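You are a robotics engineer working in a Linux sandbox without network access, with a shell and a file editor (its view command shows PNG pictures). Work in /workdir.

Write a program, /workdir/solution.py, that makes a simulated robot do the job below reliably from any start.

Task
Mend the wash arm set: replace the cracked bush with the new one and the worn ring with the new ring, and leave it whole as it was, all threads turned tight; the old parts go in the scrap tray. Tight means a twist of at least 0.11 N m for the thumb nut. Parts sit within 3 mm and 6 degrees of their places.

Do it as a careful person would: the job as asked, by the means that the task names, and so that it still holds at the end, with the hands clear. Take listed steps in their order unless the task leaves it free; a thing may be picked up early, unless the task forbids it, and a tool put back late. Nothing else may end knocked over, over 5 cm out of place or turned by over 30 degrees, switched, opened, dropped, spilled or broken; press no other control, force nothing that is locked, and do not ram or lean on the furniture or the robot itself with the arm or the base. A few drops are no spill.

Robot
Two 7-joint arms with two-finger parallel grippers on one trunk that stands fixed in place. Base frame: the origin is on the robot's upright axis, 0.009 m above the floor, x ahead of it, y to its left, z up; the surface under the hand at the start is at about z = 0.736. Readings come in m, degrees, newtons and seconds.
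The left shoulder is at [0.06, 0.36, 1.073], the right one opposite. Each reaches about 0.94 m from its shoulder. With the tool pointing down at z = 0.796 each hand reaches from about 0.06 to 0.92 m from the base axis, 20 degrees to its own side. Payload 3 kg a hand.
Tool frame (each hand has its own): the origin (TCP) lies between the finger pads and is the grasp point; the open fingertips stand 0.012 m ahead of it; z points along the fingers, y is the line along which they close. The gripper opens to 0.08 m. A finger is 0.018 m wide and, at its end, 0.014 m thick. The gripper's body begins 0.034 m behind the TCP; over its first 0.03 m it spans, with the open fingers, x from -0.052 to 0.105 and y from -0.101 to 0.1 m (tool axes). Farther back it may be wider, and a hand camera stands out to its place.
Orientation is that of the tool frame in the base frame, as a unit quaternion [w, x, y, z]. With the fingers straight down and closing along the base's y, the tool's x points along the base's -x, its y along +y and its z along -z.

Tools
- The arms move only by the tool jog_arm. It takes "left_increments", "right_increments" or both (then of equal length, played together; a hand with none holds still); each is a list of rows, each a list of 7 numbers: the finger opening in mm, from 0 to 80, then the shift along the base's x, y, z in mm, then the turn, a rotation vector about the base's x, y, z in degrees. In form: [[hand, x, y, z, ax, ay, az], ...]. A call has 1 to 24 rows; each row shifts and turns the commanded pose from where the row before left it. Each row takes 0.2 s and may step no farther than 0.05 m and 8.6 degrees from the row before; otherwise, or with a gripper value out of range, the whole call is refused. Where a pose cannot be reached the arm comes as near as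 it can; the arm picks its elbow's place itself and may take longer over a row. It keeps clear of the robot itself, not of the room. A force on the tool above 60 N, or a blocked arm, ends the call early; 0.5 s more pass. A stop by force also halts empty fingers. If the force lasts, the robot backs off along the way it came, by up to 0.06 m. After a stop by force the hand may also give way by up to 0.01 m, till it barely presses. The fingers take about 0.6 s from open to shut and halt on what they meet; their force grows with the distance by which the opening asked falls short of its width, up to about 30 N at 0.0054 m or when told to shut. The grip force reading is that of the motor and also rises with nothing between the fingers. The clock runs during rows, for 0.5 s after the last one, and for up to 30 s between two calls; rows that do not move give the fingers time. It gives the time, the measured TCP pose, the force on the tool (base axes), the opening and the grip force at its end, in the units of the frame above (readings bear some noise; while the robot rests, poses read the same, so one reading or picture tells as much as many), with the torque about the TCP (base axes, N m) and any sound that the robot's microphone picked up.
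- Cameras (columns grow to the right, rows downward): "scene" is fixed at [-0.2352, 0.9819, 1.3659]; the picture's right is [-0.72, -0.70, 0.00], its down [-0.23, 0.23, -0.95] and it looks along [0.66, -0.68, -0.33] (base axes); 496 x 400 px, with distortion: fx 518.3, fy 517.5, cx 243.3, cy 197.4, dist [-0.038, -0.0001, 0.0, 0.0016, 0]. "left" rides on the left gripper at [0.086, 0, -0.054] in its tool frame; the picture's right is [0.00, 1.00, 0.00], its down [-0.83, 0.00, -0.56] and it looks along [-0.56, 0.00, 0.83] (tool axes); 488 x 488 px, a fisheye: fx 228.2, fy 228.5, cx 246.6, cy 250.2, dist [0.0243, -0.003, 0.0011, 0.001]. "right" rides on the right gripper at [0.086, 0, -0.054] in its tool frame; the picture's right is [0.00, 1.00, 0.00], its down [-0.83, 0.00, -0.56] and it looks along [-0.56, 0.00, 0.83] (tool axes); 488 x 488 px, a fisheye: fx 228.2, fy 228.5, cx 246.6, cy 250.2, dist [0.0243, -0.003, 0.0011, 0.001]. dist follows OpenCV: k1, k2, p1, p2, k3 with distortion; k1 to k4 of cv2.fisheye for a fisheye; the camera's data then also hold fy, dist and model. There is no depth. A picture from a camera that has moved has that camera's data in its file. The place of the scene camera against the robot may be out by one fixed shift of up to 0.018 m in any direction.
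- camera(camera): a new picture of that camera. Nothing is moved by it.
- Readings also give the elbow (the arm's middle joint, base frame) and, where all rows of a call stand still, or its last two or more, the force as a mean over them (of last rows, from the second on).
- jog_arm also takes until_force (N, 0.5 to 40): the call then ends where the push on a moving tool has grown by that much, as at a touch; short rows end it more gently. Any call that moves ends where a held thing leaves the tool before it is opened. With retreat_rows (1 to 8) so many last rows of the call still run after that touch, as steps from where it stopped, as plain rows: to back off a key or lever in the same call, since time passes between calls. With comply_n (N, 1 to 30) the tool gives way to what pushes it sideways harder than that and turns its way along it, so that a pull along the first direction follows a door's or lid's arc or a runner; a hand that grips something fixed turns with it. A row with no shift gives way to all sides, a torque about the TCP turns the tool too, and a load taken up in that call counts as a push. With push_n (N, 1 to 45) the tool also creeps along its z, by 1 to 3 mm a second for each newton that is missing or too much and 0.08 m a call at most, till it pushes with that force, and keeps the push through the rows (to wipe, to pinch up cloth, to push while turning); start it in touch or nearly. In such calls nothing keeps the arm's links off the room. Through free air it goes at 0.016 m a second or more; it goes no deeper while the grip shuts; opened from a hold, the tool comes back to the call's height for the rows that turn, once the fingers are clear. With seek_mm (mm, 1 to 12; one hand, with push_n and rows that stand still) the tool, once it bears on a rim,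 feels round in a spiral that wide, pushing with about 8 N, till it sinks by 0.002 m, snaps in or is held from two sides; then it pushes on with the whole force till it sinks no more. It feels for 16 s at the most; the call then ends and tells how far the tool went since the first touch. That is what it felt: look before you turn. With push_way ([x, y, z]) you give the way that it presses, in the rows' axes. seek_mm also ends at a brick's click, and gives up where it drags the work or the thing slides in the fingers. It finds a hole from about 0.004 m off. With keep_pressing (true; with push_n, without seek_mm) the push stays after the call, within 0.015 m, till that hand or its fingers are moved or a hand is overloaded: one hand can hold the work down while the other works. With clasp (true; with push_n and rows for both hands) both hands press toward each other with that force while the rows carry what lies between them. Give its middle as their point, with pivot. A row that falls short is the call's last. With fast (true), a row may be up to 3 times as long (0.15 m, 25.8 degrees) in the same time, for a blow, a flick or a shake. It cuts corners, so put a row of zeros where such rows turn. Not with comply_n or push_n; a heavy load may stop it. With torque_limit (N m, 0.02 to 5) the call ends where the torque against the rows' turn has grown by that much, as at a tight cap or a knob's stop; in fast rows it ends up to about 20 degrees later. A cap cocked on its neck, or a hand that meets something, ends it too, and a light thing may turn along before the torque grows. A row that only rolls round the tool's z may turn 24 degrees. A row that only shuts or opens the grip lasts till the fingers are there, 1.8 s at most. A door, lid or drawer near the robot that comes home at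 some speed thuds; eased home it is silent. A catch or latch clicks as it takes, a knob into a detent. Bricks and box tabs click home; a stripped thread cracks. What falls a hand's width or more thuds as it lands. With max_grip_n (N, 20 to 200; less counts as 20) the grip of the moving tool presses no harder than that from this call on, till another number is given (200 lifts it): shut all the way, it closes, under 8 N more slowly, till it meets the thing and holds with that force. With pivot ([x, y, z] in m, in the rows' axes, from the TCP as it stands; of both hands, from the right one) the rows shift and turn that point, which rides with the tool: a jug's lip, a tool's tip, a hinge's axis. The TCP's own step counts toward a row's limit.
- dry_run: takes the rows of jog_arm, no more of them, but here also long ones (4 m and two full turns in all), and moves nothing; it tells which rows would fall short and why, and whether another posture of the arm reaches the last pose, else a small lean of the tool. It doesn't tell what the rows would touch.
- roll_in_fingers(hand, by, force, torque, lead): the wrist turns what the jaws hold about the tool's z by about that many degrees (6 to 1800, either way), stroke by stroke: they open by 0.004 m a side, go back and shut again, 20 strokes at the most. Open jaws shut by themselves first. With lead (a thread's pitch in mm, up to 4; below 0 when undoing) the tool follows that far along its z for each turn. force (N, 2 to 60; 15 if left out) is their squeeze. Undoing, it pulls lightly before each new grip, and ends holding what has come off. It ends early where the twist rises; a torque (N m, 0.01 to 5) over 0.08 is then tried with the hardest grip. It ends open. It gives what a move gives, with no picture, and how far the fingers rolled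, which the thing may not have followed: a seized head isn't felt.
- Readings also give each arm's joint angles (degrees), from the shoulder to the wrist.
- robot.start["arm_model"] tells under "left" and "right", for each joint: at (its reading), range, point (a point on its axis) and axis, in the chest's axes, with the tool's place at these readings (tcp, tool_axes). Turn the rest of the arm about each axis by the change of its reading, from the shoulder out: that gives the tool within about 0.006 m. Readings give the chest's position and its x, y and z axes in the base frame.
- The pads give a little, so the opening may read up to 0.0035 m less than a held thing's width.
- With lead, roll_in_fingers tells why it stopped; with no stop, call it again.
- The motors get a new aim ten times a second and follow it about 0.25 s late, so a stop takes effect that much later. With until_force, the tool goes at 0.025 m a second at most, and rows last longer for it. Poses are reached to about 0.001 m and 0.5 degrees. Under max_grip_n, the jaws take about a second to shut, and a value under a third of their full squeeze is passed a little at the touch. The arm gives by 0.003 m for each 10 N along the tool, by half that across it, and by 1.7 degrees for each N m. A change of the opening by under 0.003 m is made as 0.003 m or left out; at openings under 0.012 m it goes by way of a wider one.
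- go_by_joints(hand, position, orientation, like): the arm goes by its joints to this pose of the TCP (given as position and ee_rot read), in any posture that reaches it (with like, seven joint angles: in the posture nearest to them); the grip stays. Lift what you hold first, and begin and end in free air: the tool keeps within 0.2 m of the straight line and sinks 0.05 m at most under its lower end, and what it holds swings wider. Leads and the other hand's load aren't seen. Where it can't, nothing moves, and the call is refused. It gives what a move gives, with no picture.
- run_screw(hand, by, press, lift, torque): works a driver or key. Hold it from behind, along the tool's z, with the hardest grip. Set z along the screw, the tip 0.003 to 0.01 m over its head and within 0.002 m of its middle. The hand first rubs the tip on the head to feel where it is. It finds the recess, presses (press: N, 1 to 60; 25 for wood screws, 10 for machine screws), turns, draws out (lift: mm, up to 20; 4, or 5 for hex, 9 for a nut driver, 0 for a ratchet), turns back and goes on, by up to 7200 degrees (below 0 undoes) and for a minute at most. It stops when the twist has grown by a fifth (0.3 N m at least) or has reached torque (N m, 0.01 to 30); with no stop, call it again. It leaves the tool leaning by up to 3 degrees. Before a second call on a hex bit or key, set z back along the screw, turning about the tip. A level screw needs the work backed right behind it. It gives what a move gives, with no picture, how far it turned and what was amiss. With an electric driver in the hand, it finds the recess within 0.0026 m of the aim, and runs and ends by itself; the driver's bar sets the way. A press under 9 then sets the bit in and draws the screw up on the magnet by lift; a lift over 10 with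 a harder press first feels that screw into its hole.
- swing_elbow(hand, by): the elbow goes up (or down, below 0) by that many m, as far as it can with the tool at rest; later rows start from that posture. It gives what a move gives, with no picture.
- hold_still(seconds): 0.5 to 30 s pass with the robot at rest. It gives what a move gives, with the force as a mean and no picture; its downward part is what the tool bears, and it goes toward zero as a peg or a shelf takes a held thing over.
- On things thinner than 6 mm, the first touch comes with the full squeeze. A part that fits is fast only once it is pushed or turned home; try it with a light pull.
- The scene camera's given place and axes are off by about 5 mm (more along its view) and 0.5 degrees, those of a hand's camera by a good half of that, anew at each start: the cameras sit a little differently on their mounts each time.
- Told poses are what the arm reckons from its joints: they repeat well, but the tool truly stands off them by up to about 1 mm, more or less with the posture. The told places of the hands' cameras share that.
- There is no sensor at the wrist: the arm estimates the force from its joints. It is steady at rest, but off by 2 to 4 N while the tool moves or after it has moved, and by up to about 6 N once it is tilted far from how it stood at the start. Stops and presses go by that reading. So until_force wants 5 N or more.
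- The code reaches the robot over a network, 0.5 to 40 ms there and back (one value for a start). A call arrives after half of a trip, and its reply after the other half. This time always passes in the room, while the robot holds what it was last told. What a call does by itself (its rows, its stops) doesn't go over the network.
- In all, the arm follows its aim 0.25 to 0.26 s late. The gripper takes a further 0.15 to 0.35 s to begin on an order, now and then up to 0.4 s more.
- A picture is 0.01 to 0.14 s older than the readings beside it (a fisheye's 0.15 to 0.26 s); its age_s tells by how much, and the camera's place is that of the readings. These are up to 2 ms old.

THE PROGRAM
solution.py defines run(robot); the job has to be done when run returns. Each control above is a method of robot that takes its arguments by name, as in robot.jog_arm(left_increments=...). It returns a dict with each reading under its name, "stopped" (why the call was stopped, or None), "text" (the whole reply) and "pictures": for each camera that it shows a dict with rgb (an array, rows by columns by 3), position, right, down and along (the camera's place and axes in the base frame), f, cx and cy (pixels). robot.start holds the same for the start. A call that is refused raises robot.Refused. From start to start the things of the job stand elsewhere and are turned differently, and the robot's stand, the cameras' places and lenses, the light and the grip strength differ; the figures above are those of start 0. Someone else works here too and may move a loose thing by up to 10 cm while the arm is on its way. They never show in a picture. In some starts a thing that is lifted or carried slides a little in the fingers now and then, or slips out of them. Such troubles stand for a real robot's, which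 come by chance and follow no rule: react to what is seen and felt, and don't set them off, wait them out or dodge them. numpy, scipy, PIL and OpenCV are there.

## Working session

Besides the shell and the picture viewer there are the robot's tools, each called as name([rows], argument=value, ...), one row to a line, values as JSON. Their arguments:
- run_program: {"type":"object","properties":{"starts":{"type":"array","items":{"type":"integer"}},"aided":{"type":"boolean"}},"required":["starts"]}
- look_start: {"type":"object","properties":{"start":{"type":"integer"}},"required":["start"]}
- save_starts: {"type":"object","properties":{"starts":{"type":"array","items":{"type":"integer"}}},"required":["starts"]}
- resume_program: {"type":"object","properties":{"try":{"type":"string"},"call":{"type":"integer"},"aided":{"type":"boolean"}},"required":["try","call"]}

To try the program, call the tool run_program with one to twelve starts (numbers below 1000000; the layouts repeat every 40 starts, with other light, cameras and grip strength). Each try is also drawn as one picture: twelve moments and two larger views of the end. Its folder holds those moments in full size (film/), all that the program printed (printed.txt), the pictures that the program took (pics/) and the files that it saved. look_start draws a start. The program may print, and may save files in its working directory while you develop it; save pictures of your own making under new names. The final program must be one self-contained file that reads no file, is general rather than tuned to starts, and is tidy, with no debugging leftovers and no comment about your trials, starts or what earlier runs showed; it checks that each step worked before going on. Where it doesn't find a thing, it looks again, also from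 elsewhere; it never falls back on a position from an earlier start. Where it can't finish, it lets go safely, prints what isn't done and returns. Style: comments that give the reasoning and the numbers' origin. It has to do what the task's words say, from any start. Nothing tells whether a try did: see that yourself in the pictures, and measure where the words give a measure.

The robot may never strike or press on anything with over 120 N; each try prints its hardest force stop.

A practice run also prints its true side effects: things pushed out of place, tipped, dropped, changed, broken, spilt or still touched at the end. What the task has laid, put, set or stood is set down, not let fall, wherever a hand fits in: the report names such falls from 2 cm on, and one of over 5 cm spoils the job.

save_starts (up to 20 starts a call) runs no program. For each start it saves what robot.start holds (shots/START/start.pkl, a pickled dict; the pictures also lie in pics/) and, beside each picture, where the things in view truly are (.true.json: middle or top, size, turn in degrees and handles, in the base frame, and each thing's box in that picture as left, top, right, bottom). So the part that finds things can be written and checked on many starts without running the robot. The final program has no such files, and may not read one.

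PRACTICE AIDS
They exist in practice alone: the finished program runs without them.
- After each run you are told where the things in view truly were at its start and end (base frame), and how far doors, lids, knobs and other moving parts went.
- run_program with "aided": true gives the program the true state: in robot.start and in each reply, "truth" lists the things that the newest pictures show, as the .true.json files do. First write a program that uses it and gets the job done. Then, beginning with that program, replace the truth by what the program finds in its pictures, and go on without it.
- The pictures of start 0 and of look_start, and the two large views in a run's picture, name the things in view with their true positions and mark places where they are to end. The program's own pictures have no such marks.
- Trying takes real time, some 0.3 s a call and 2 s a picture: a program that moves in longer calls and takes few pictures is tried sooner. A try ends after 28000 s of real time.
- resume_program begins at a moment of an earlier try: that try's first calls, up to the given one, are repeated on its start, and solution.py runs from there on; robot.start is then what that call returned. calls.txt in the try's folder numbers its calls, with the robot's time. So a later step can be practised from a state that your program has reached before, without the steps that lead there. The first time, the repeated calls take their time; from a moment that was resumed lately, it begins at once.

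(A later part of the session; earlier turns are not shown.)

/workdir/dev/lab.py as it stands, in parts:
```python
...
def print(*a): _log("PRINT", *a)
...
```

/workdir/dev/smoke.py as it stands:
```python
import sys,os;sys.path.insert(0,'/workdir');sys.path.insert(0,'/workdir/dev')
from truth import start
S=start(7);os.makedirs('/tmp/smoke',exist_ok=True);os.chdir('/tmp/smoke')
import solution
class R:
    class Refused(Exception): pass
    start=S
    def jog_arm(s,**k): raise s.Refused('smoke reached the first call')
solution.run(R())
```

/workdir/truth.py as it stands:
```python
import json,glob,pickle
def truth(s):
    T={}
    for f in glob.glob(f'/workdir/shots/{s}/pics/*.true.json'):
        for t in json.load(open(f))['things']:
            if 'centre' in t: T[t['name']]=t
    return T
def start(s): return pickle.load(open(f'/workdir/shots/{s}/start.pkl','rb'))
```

run_program(starts=[156,157,158,159,160,161,162,163,164,165,166,167])

```text
start 156: the program ran to its end; ended at 531 s after 366 calls; force stops 0; side effects: none; picture: runs/058_start156/film.png
truly, at the start (base frame, m): new bush middle [0.675, 0.013, 0.768], turned -87.0 degrees; grey wash arm middle [0.76, -0.158, 0.83], turned -104.0 degrees; new ring middle [0.633, 0.12, 0.767], turned 99.0 degrees; steel rinse arm middle [0.76, -0.158, 0.869], turned -104.0 degrees; thumb nut middle [0.76, -0.158, 0.89], turned -104.0 degrees; cracked bush middle [0.76, -0.158, 0.808], turned -104.0 degrees; worn ring middle [0.76, -0.158, 0.851], turned -104.0 degrees; scrap tray top [0.583, -0.434, 0.764], turned -104.0 degrees; scrap tray middle [0.583, -0.434, 0.775], turned -104.0 degrees
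truly, at the end (base frame, m): new bush middle [0.761, -0.158, 0.808], turned -101.0 degrees; grey wash arm middle [0.762, -0.158, 0.83], turned -104.0 degrees; new ring middle [0.761, -0.158, 0.851], turned 98.0 degrees; steel rinse arm middle [0.762, -0.158, 0.869], turned -104.0 degrees; thumb nut middle [0.761, -0.158, 0.89], turned 128.0 degrees; cracked bush middle [0.58, -0.444, 0.772], turned -129.0 degrees; worn ring middle [0.591, -0.397, 0.771], turned -104.0 degrees; scrap tray top [0.583, -0.434, 0.764], turned -104.0 degrees; scrap tray middle [0.583, -0.434, 0.775], turned -104.0 degrees; red crew t-shirt middle [0.679, -0.718, 0.798], its own corners (two of the hem, then the upper outer ends) [[0.586, -0.703, 0.757], [0.693, -0.702, 0.756], [0.569, -0.823, 0.766], [0.626, -0.643, 0.755]], the middle of its top edge [0.778, -0.775, 0.759], 12% lying open
Done: the set is whole and tight, and the old parts are in the tray.

start 157: the program ran to its end; ended at 518 s after 353 calls; force stops 0; side effects: none; picture: runs/058_start157/film.png
truly, at the start (base frame, m): new bush middle [0.63, 0.277, 0.758], turned -118.0 degrees; grey wash arm middle [0.713, 0.025, 0.82], turned -97.0 degrees; new ring middle [0.466, 0.179, 0.751], turned 2.0 degrees; steel rinse arm middle [0.713, 0.025, 0.859], turned -97.0 degrees; thumb nut middle [0.713, 0.025, 0.88], turned -97.0 degrees; cracked bush middle [0.713, 0.025, 0.798], turned -97.0 degrees; worn ring middle [0.713, 0.025, 0.841], turned -97.0 degrees; scrap tray top [0.573, -0.271, 0.754], turned -97.0 degrees; scrap tray middle [0.573, -0.271, 0.765], turned -97.0 degrees; green kit board middle [0.683, 0.028, 0.747], turned -97.0 degrees; service stand middle [0.713, 0.025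, 0.817], turned -97.0 degrees
truly, at the end (base frame, m): new bush middle [0.711, 0.024, 0.798], turned -158.0 degrees; grey wash arm middle [0.711, 0.024, 0.82], turned -96.0 degrees; new ring middle [0.711, 0.025, 0.841], turned 2.0 degrees; steel rinse arm middle [0.711, 0.025, 0.859], turned -97.0 degrees; thumb nut middle [0.712, 0.025, 0.88], turned 140.0 degrees; cracked bush middle [0.57, -0.284, 0.762], turned -98.0 degrees; worn ring middle [0.576, -0.237, 0.761], turned -111.0 degrees; scrap tray top [0.573, -0.272, 0.754], turned -97.0 degrees; red crew t-shirt middle [0.704, -0.541, 0.788], its own corners (two of the hem, then the upper outer ends) [[0.611, -0.538, 0.747], [0.717, -0.524, 0.746], [0.61, -0.659, 0.756], [0.643, -0.474, 0.745]], the middle of its top edge [0.81, -0.585, 0.749], 12% lying open; scrap tray middle [0.573, -0.272, 0.765], turned -97.0 degrees
Done: the set is whole and tight, and the old parts are in the tray.

start 158: the program ran to its end; ended at 558 s after 390 calls; force stops 0; side effects: none; picture: runs/058_start158/film.png
truly, at the start (base frame, m): new bush middle [0.48, 0.314, 0.759], turned 162.0 degrees; grey wash arm middle [0.811, 0.187, 0.827], turned -85.0 degrees; new ring middle [0.633, 0.395, 0.764], turned 173.0 degrees; steel rinse arm middle [0.811, 0.187, 0.866], turned -85.0 degrees; thumb nut middle [0.811, 0.187, 0.887], turned -85.0 degrees; cracked bush middle [0.811, 0.187, 0.805], turned -85.0 degrees; worn ring middle [0.811, 0.187, 0.848], turned -85.0 degrees; scrap tray top [0.733, -0.131, 0.761], turned -85.0 degrees; scrap tray middle [0.733, -0.131, 0.772], turned -85.0 degrees
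truly, at the end (base frame, m): new bush middle [0.811, 0.187, 0.805], turned 165.0 degrees; grey wash arm middle [0.81, 0.188, 0.827], turned -85.0 degrees; new ring middle [0.81, 0.188, 0.848], turned 172.0 degrees; steel rinse arm middle [0.811, 0.188, 0.866], turned -85.0 degrees; thumb nut middle [0.81, 0.188, 0.887], turned 151.0 degrees; cracked bush middle [0.732, -0.143, 0.769], turned -120.0 degrees; worn ring middle [0.729, -0.095, 0.768], turned 80.0 degrees; scrap tray top [0.733, -0.131, 0.761], turned -85.0 degrees
Done: the set is whole and tight, and the old parts are in the tray.

start 159: the program ran to its end; ended at 531 s after 352 calls; force stops 0; side effects: none; picture: runs/058_start159/film.png
truly, at the start (base frame, m): new bush middle [0.402, 0.192, 0.757], turned -94.0 degrees; grey wash arm middle [0.688, 0.038, 0.825], turned -85.0 degrees; new ring middle [0.553, 0.223, 0.762], turned -65.0 degrees; steel rinse arm middle [0.688, 0.038, 0.864], turned -85.0 degrees; thumb nut middle [0.688, 0.038, 0.885], turned -85.0 degrees; cracked bush middle [0.688, 0.038, 0.803], turned -85.0 degrees; worn ring middle [0.688, 0.038, 0.846], turned -85.0 degrees; scrap tray top [0.613, -0.28, 0.759], turned -85.0 degrees; scrap tray middle [0.613, -0.28, 0.77], turned -85.0 degrees; service stand middle [0.688, 0.038, 0.821], turned -85.0 degrees; green kit board middle [0.658, 0.035, 0.752], turned -85.0 degrees
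truly, at the end (base frame, m): new bush middle [0.688, 0.038, 0.803], turned -35.0 degrees; grey wash arm middle [0.688, 0.038, 0.825], turned -85.0 degrees; new ring middle [0.688, 0.038, 0.846], turned -65.0 degrees; steel rinse arm middle [0.688, 0.038, 0.864], turned -85.0 degrees; thumb nut middle [0.688, 0.038, 0.885], turned 151.0 degrees; cracked bush middle [0.611, -0.269, 0.767], turned -149.0 degrees; worn ring middle [0.615, -0.316, 0.766], turned -69.0 degrees; scrap tray top [0.613, -0.28, 0.759], turned -85.0 degrees; scrap tray middle [0.613, -0.28, 0.77], turned -85.0 degrees
Done: the set is whole and tight, and the old parts are in the tray.

start 160: the program ran to its end; ended at 557 s after 384 calls; force stops 0; side effects: none; picture: runs/058_start160/film.png
truly, at the start (base frame, m): new bush middle [0.572, 0.203, 0.75], turned 152.0 degrees; grey wash arm middle [0.771, 0.03, 0.812], turned -78.0 degrees; new ring middle [0.453, 0.095, 0.743], turned 96.0 degrees; steel rinse arm middle [0.771, 0.03, 0.851], turned -78.0 degrees; thumb nut middle [0.771, 0.03, 0.872], turned -78.0 degrees; cracked bush middle [0.771, 0.03, 0.79], turned -78.0 degrees; worn ring middle [0.771, 0.03, 0.833], turned -78.0 degrees; scrap tray top [0.734, -0.295, 0.746], turned -78.0 degrees; scrap tray middle [0.734, -0.295, 0.757], turned -78.0 degrees
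truly, at the end (base frame, m): new bush middle [0.772, 0.03, 0.79], turned 43.0 degrees; grey wash arm middle [0.772, 0.03, 0.812], turned -79.0 degrees; new ring middle [0.772, 0.031, 0.833], turned 95.0 degrees; steel rinse arm middle [0.772, 0.03, 0.851], turned -79.0 degrees; thumb nut middle [0.772, 0.03, 0.872], turned 155.0 degrees; cracked bush middle [0.729, -0.28, 0.754], turned 45.0 degrees; worn ring middle [0.741, -0.328, 0.753], turned -93.0 degrees; scrap tray top [0.734, -0.295, 0.746], turned -78.0 degrees
Done: the set is whole and tight, and the old parts are in the tray.

start 161: the program ran to its end; ended at 697 s after 460 calls; force stops 0; side effects: none; picture: runs/058_start161/film.png
truly, at the start (base frame, m): new bush middle [0.629, 0.335, 0.751], turned -154.0 degrees; grey wash arm middle [0.683, 0.136, 0.813], turned -87.0 degrees; new ring middle [0.559, 0.329, 0.75], turned 141.0 degrees; steel rinse arm middle [0.683, 0.136, 0.852], turned -87.0 degrees; thumb nut middle [0.683, 0.136, 0.873], turned -87.0 degrees; cracked bush middle [0.683, 0.136, 0.791], turned -87.0 degrees; worn ring middle [0.683, 0.136, 0.834], turned -87.0 degrees; scrap tray top [0.596, -0.179, 0.747], turned -87.0 degrees; scrap tray middle [0.596, -0.179, 0.758], turned -87.0 degrees; green kit board middle [0.653, 0.135, 0.74], turned -87.0 degrees; red crew t-shirt middle [0.772, -0.422, 0.781], its own corners (two of the hem, then the upper outer ends) [[0.679, -0.435, 0.74], [0.781, -0.403, 0.738], [0.699, -0.555, 0.749], [0.7, -0.366, 0.738]], the middle of its top edge [0.884, -0.447, 0.741], 12% lying open; service stand middle [0.683, 0.136, 0.809], turned -87.0 degrees
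truly, at the end (base frame, m): new bush middle [0.683, 0.136, 0.791], turned 158.0 degrees; grey wash arm middle [0.682, 0.137, 0.813], turned -87.0 degrees; new ring middle [0.682, 0.136, 0.834], turned -158.0 degrees; steel rinse arm middle [0.683, 0.135, 0.852], turned -87.0 degrees; thumb nut middle [0.682, 0.136, 0.873], turned 148.0 degrees; cracked bush middle [0.594, -0.168, 0.755], turned -174.0 degrees; worn ring middle [0.597, -0.218, 0.754], turned -87.0 degrees; scrap tray top [0.596, -0.179, 0.747], turned -87.0 degrees
Trying again: the steel rinse arm slipped out of the fingers.
Trying again: the steel rinse arm slipped out of the fingers.
Done: the set is whole and tight, and the old parts are in the tray.

start 162: the program ran to its end; ended at 540 s after 362 calls; force stops 0; side effects: none; picture: runs/058_start162/film.png
truly, at the start (base frame, m): new bush middle [0.601, 0.332, 0.767], turned -138.0 degrees; grey wash arm middle [0.738, 0.144, 0.829], turned -90.0 degrees; new ring middle [0.525, 0.316, 0.764], turned -72.0 degrees; steel rinse arm middle [0.738, 0.144, 0.868], turned -90.0 degrees; thumb nut middle [0.738, 0.144, 0.889], turned -90.0 degrees; cracked bush middle [0.738, 0.144, 0.807], turned -90.0 degrees; worn ring middle [0.738, 0.144, 0.85], turned -90.0 degrees; scrap tray top [0.635, -0.167, 0.763], turned -90.0 degrees; scrap tray middle [0.635, -0.167, 0.774], turned -90.0 degrees
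truly, at the end (base frame, m): new bush middle [0.737, 0.145, 0.807], turned 147.0 degrees; grey wash arm middle [0.737, 0.145, 0.829], turned -89.0 degrees; new ring middle [0.736, 0.145, 0.85], turned 17.0 degrees; steel rinse arm middle [0.737, 0.145, 0.868], turned -89.0 degrees; thumb nut middle [0.737, 0.145, 0.889], turned 147.0 degrees; cracked bush middle [0.634, -0.177, 0.771], turned -148.0 degrees; worn ring middle [0.631, -0.13, 0.77], turned -89.0 degrees; scrap tray top [0.635, -0.167, 0.763], turned -90.0 degrees
Done: the set is whole and tight, and the old parts are in the tray.

start 163: the program ran to its end; ended at 476 s after 300 calls; force stops 0; side effects: none; picture: runs/058_start163/film.png
truly, at the start (base frame, m): new bush middle [0.693, 0.116, 0.761], turned -18.0 degrees; grey wash arm middle [0.721, -0.022, 0.823], turned -96.0 degrees; new ring middle [0.494, 0.154, 0.754], turned -173.0 degrees; steel rinse arm middle [0.721, -0.022, 0.862], turned -96.0 degrees; thumb nut middle [0.721, -0.022, 0.883], turned -96.0 degrees; cracked bush middle [0.721, -0.022, 0.801], turned -96.0 degrees; worn ring middle [0.721, -0.022, 0.844], turned -96.0 degrees; scrap tray top [0.582, -0.318, 0.757], turned -96.0 degrees; scrap tray middle [0.582, -0.318, 0.768], turned -96.0 degrees
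truly, at the end (base frame, m): new bush middle [0.722, -0.022, 0.801], turned -28.0 degrees; grey wash arm middle [0.721, -0.022, 0.823], turned -96.0 degrees; new ring middle [0.722, -0.022, 0.844], turned 97.0 degrees; steel rinse arm middle [0.722, -0.021, 0.862], turned -96.0 degrees; thumb nut middle [0.722, -0.022, 0.883], turned -126.0 degrees; cracked bush middle [0.58, -0.33, 0.765], turned -131.0 degrees; worn ring middle [0.584, -0.281, 0.764], turned -96.0 degrees; scrap tray top [0.582, -0.318, 0.757], turned -96.0 degrees; scrap tray middle [0.582, -0.318, 0.768], turned -96.0 degrees; red crew t-shirt middle [0.715, -0.587, 0.791], its own corners (two of the hem, then the upper outer ends) [[0.621, -0.585, 0.75], [0.727, -0.57, 0.749], [0.621, -0.706, 0.759], [0.653, -0.52, 0.748]], the middle of its top edge [0.821, -0.631, 0.752], 12% lying open
Trying again: the grey wash arm is not where it was.
Done: the set is whole and tight, and the old parts are in the tray.

start 164: the program ran to its end; ended at 816 s after 523 calls; force stops 0; side effects: none; picture: runs/058_start164/film.png
truly, at the start (base frame, m): new bush middle [0.693, 0.309, 0.765], turned -83.0 degrees; grey wash arm middle [0.788, 0.195, 0.827], turned -76.0 degrees; new ring middle [0.566, 0.342, 0.764], turned -129.0 degrees; steel rinse arm middle [0.788, 0.195, 0.866], turned -76.0 degrees; thumb nut middle [0.788, 0.195, 0.887], turned -76.0 degrees; cracked bush middle [0.788, 0.195, 0.805], turned -76.0 degrees; worn ring middle [0.788, 0.195, 0.848], turned -76.0 degrees; scrap tray top [0.763, -0.131, 0.761], turned -76.0 degrees; scrap tray middle [0.763, -0.131, 0.772], turned -76.0 degrees
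truly, at the end (base frame, m): new bush middle [0.789, 0.196, 0.805], turned -122.0 degrees; grey wash arm middle [0.789, 0.195, 0.827], turned -76.0 degrees; new ring middle [0.789, 0.196, 0.848], turned -124.0 degrees; steel rinse arm middle [0.789, 0.196, 0.866], turned -76.0 degrees; thumb nut middle [0.788, 0.196, 0.887], turned 159.0 degrees; cracked bush middle [0.761, -0.118, 0.769], turned -93.0 degrees; worn ring middle [0.77, -0.166, 0.768], turned -51.0 degrees; scrap tray top [0.763, -0.131, 0.761], turned -76.0 degrees
Trying again: the worn ring slipped out of the fingers.
Trying again: the worn ring slipped out of the fingers.
Trying again: the stand has been moved.
Trying again: the grey wash arm slipped out of the fingers.
Trying again: the grey wash arm slipped out of the fingers.
Trying again: the steel rinse arm slipped out of the fingers.
Trying again: the steel rinse arm slipped out of the fingers.
Done: the set is whole and tight, and the old parts are in the tray.

start 165: the program ran to its end; ended at 555 s after 380 calls; force stops 0; side effects: none; picture: runs/058_start165/film.png
truly, at the start (base frame, m): new bush middle [0.679, 0.0, 0.753], turned 35.0 degrees; grey wash arm middle [0.812, -0.161, 0.815], turned -102.0 degrees; new ring middle [0.833, 0.015, 0.752], turned -41.0 degrees; steel rinse arm middle [0.812, -0.161, 0.854], turned -102.0 degrees; thumb nut middle [0.812, -0.161, 0.876], turned -102.0 degrees; cracked bush middle [0.812, -0.161, 0.793], turned -102.0 degrees; worn ring middle [0.812, -0.161, 0.836], turned -102.0 degrees; scrap tray top [0.643, -0.442, 0.749], turned -102.0 degrees; scrap tray middle [0.643, -0.442, 0.76], turned -102.0 degrees; green kit board middle [0.783, -0.155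, 0.742], turned -102.0 degrees
truly, at the end (base frame, m): new bush middle [0.811, -0.161, 0.793], turned 49.0 degrees; grey wash arm middle [0.812, -0.161, 0.815], turned -102.0 degrees; new ring middle [0.812, -0.161, 0.836], turned -96.0 degrees; steel rinse arm middle [0.811, -0.16, 0.854], turned -102.0 degrees; thumb nut middle [0.812, -0.161, 0.876], turned 134.0 degrees; cracked bush middle [0.642, -0.455, 0.757], turned -149.0 degrees; worn ring middle [0.652, -0.409, 0.756], turned -103.0 degrees; scrap tray top [0.643, -0.442, 0.749], turned -102.0 degrees; scrap tray middle [0.643, -0.442, 0.76], turned -102.0 degrees
Done: the set is whole and tight, and the old parts are in the tray.

start 166: the program ran to its end; ended at 577 s after 405 calls; force stops 0; side effects: none; picture: runs/058_start166/film.png
truly, at the start (base frame, m): new bush middle [0.548, 0.267, 0.763], turned 136.0 degrees; grey wash arm middle [0.727, 0.008, 0.826], turned -98.0 degrees; new ring middle [0.643, 0.214, 0.763], turned -84.0 degrees; steel rinse arm middle [0.727, 0.008, 0.865], turned -98.0 degrees; thumb nut middle [0.727, 0.008, 0.886], turned -98.0 degrees; cracked bush middle [0.727, 0.008, 0.804], turned -98.0 degrees; worn ring middle [0.727, 0.008, 0.847], turned -98.0 degrees; scrap tray top [0.582, -0.285, 0.76], turned -98.0 degrees; scrap tray middle [0.582, -0.285, 0.771], turned -98.0 degrees; red crew t-shirt middle [0.709, -0.557, 0.794], its own corners (two of the hem, then the upper outer ends) [[0.615, -0.552, 0.753], [0.721, -0.54, 0.752], [0.612, -0.673, 0.762], [0.649, -0.488, 0.751]], the middle of its top edge [0.814, -0.603, 0.755], 12% lying open
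truly, at the end (base frame, m): new bush middle [0.728, 0.009, 0.804], turned 16.0 degrees; grey wash arm middle [0.728, 0.008, 0.826], turned -98.0 degrees; new ring middle [0.728, 0.009, 0.847], turned -85.0 degrees; steel rinse arm middle [0.728, 0.009, 0.865], turned -97.0 degrees; thumb nut middle [0.727, 0.009, 0.886], turned 137.0 degrees; cracked bush middle [0.58, -0.297, 0.768], turned -60.0 degrees; worn ring middle [0.586, -0.25, 0.767], turned 67.0 degrees; scrap tray top [0.582, -0.285, 0.76], turned -98.0 degrees; red crew t-shirt middle [0.709, -0.557, 0.794], its own corners (two of the hem, then the upper outer ends) [[0.615, -0.552, 0.753], [0.721, -0.54, 0.752], [0.612, -0.673, 0.762], [0.649, -0.488, 0.751]], the middle of its top edge [0.814, -0.603, 0.755], 12% lying open; scrap tray middle [0.582, -0.285, 0.771], turned -98.0 degrees
Done: the set is whole and tight, and the old parts are in the tray.

start 167: the program ran to its end; ended at 494 s after 328 calls; force stops 0; side effects: none; picture: runs/058_start167/film.png
truly, at the start (base frame, m): new bush middle [0.541, 0.223, 0.757], turned -178.0 degrees; grey wash arm middle [0.701, -0.01, 0.819], turned -88.0 degrees; new ring middle [0.615, 0.23, 0.756], turned 72.0 degrees; steel rinse arm middle [0.701, -0.01, 0.858], turned -88.0 degrees; thumb nut middle [0.701, -0.01, 0.879], turned -88.0 degrees; cracked bush middle [0.701, -0.01, 0.797], turned -88.0 degrees; worn ring middle [0.701, -0.01, 0.84], turned -88.0 degrees; scrap tray top [0.609, -0.325, 0.753], turned -88.0 degrees; scrap tray middle [0.609, -0.325, 0.764], turned -88.0 degrees
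truly, at the end (base frame, m): new bush middle [0.701, -0.009, 0.797], turned 150.0 degrees; grey wash arm middle [0.701, -0.009, 0.819], turned -87.0 degrees; new ring middle [0.701, -0.009, 0.84], turned 73.0 degrees; steel rinse arm middle [0.701, -0.01, 0.858], turned -87.0 degrees; thumb nut middle [0.701, -0.01, 0.879], turned -115.0 degrees; cracked bush middle [0.608, -0.335, 0.761], turned -112.0 degrees; worn ring middle [0.606, -0.287, 0.76], turned -88.0 degrees; scrap tray top [0.609, -0.324, 0.753], turned -88.0 degrees; scrap tray middle [0.609, -0.324, 0.764], turned -88.0 degrees
Done: the set is whole and tight, and the old parts are in the tray.
```

```bash
cd /workdir && for s in 163 167; do tail -n 13 runs/058_start$s/calls.txt | awk '{printf "%s:%s%s ", $1,$2,substr($4,1,1)}'; echo; done; cat > solution.py <<'EOF'
def run(robot):
    h = 'left' if abs(robot.start['left_position'][1]) < 0.3 else 'right'
    jog = lambda rows: robot.jog_arm(**{h + '_increments': rows})
    yaws = lambda: [(t['name'], t['yaw']) for t in robot.camera(camera=h)['truth'] if 'nut' in t['name'] or 'stand' in t['name']]
    print(h, robot.start[h + '_position'], robot.start[h + '_opening'], yaws())
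    print('shut', jog([[0] * 7] * 2)[h + '_moment'][2])
    print([jog([[0] * 7, [0, 0, 0, 0, 0, 0, -1]])[h + '_moment'][2] for _ in range(10)])
    print('open', jog([[50] + [0] * 6] * 2)[h + '_moment'][2], yaws())
EOF
```

```text
288:459.6j 289:460.6j 290:461.5j 291:462.6j 292:464.2j 293:464.7c 294:465.8j 295:466.2c 296:466.8c 297:472.2j 298:473.4j 299:473.8c 300:475.8j 
316:478.5j 317:479.4j 318:480.3j 319:481.5j 320:482.4j 321:482.9c 322:483.6j 323:484.1c 324:484.6c 325:490.0j 326:490.9j 327:491.4c 328:493.9j 
```

View /workdir/runs/058_start164/film.png

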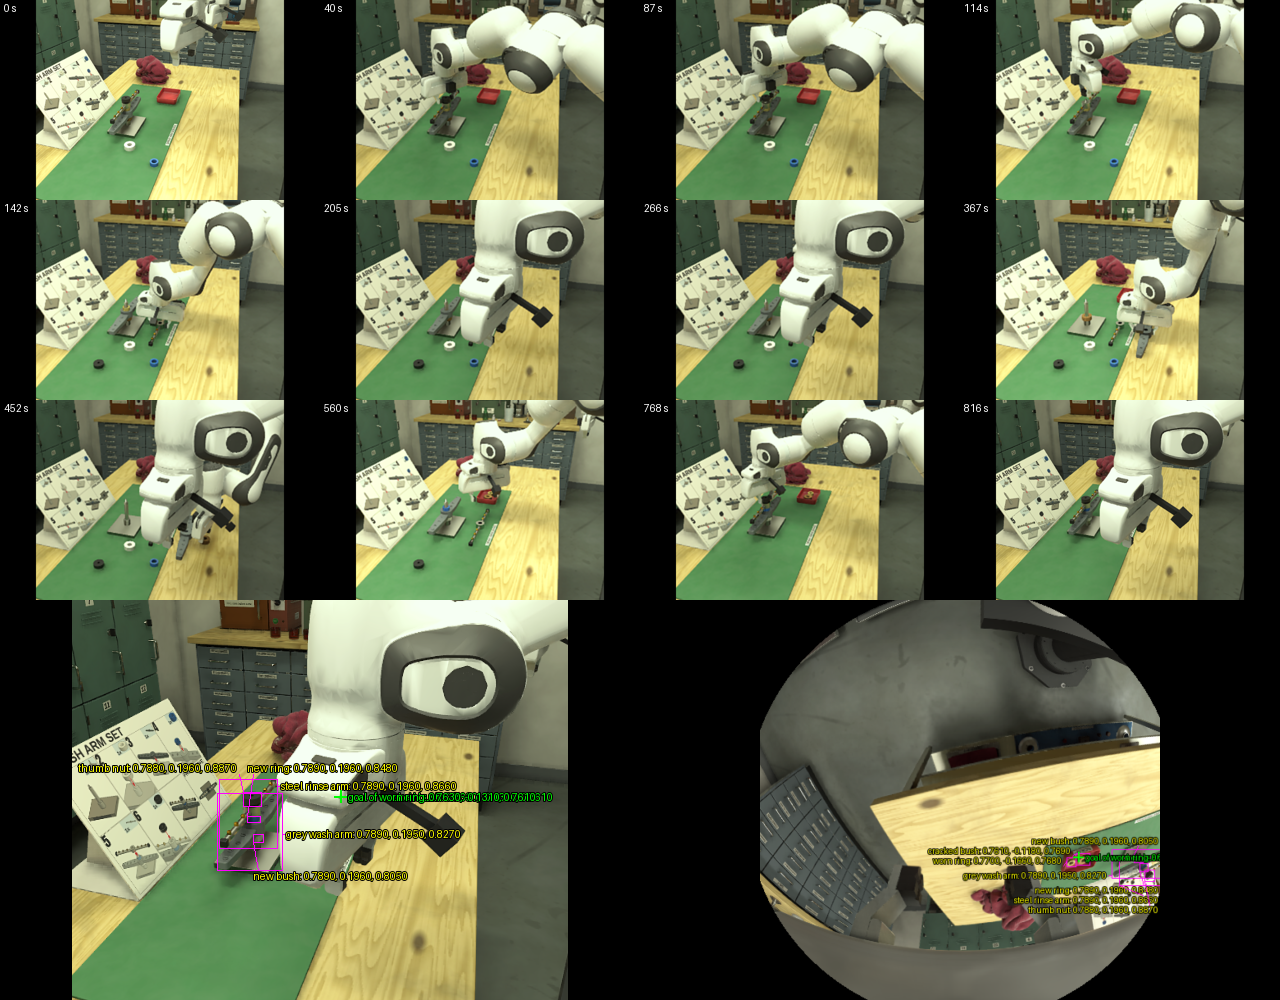

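resume_program(try="058_start163", call=292, aided=true)

```text
start 163: the program ran to its end; ended at 477 s after 14 calls; force stops 0; side effects: none; picture: runs/059_start163/film.png
truly, at the start (base frame, m): new bush middle [0.693, 0.116, 0.761], turned -18.0 degrees; grey wash arm middle [0.721, -0.022, 0.823], turned -96.0 degrees; new ring middle [0.494, 0.154, 0.754], turned -173.0 degrees; steel rinse arm middle [0.721, -0.022, 0.862], turned -96.0 degrees; thumb nut middle [0.721, -0.022, 0.883], turned -96.0 degrees; cracked bush middle [0.721, -0.022, 0.801], turned -96.0 degrees; worn ring middle [0.721, -0.022, 0.844], turned -96.0 degrees; scrap tray top [0.582, -0.318, 0.757], turned -96.0 degrees; scrap tray middle [0.582, -0.318, 0.768], turned -96.0 degrees
truly, at the end (base frame, m): new bush middle [0.722, -0.022, 0.801], turned -28.0 degrees; grey wash arm middle [0.721, -0.022, 0.823], turned -97.0 degrees; new ring middle [0.722, -0.022, 0.844], turned 97.0 degrees; steel rinse arm middle [0.722, -0.021, 0.862], turned -97.0 degrees; thumb nut middle [0.722, -0.022, 0.883], turned -127.0 degrees; cracked bush middle [0.58, -0.33, 0.765], turned -131.0 degrees; worn ring middle [0.584, -0.281, 0.764], turned -96.0 degrees; scrap tray top [0.582, -0.318, 0.757], turned -96.0 degrees; service stand middle [0.722, -0.022, 0.819], turned -97.0 degrees; green kit board middle [0.692, -0.019, 0.75], turned -96.0 degrees; wash arm leaflet middle [0.964, -0.049, 0.88], turned -96.0 degrees; scrap tray middle [0.582, -0.318, 0.768], turned -96.0 degrees
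right [0.7216, -0.0214, 0.8914] 0.0483 [('thumb nut', -126.0), ('service stand', -96.0)]
shut 0.18
[0.66, 1.1, 0.92, 0.95, 0.86, 0.86, 0.86, 0.8, 0.7, 0.67]
open 0.05 [('thumb nut', -127.0), ('service stand', -97.0)]
```

resume_program(try="058_start167", call=320, aided=true)

```text
start 167: the program ran to its end; ended at 495 s after 14 calls; force stops 0; side effects: none; picture: runs/060_start167/film.png
truly, at the start (base frame, m): new bush middle [0.541, 0.223, 0.757], turned -178.0 degrees; grey wash arm middle [0.701, -0.01, 0.819], turned -88.0 degrees; new ring middle [0.615, 0.23, 0.756], turned 72.0 degrees; steel rinse arm middle [0.701, -0.01, 0.858], turned -88.0 degrees; thumb nut middle [0.701, -0.01, 0.879], turned -88.0 degrees; cracked bush middle [0.701, -0.01, 0.797], turned -88.0 degrees; worn ring middle [0.701, -0.01, 0.84], turned -88.0 degrees; scrap tray top [0.609, -0.325, 0.753], turned -88.0 degrees; scrap tray middle [0.609, -0.325, 0.764], turned -88.0 degrees
truly, at the end (base frame, m): new bush middle [0.701, -0.009, 0.797], turned 149.0 degrees; grey wash arm middle [0.701, -0.009, 0.819], turned -89.0 degrees; new ring middle [0.701, -0.009, 0.84], turned 71.0 degrees; steel rinse arm middle [0.701, -0.01, 0.858], turned -89.0 degrees; thumb nut middle [0.701, -0.009, 0.879], turned -117.0 degrees; cracked bush middle [0.608, -0.335, 0.761], turned -112.0 degrees; worn ring middle [0.606, -0.286, 0.76], turned -88.0 degrees; scrap tray top [0.609, -0.324, 0.753], turned -88.0 degrees; service stand middle [0.701, -0.009, 0.815], turned -89.0 degrees; green kit board middle [0.671, -0.012, 0.746], turned -88.0 degrees; wash arm leaflet middle [0.945, 0.0, 0.876], turned -88.0 degrees; scrap tray middle [0.609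, -0.324, 0.764], turned -88.0 degrees
right [0.701, -0.0088, 0.8879] 0.0475 [('thumb nut', -115.0), ('service stand', -88.0)]
shut -0.19
[0.3, 0.65, 0.67, 0.81, 0.74, 0.64, 0.63, 0.67, 0.47, 0.45]
open -0.15 [('thumb nut', -117.0), ('service stand', -89.0)]
```

```bash
cd /workdir && cp dev/sol.py solution.py && cmp solution.py runs/058_start167/solution.py && echo "identical to the file of the last 12 tries"; python3 dev/smoke.py | cut -c1-70; rm -rf __pycache__; wc -l solution.py; tail -n 13 solution.py
```

```text
identical to the file of the last 12 tries
Stopped: smoke reached the first call. Not done: find the set, the new
While taking the left hand away: smoke reached the first call.
While taking the right hand away: smoke reached the first call.
1977 solution.py


def run(robot):
    job = Job(robot)
    steps = job.steps()
    try:
        while steps:
            steps[0][1]()
            steps.pop(0)
        print("Done: the set is whole and tight, and the old parts are in the tray.")
    except (Stuck, Mishap, robot.Refused) as trouble:
        print(f"Stopped: {trouble}. Not done: {'; '.join(name for name, _ in steps)}.")
    job.withdraw()
```

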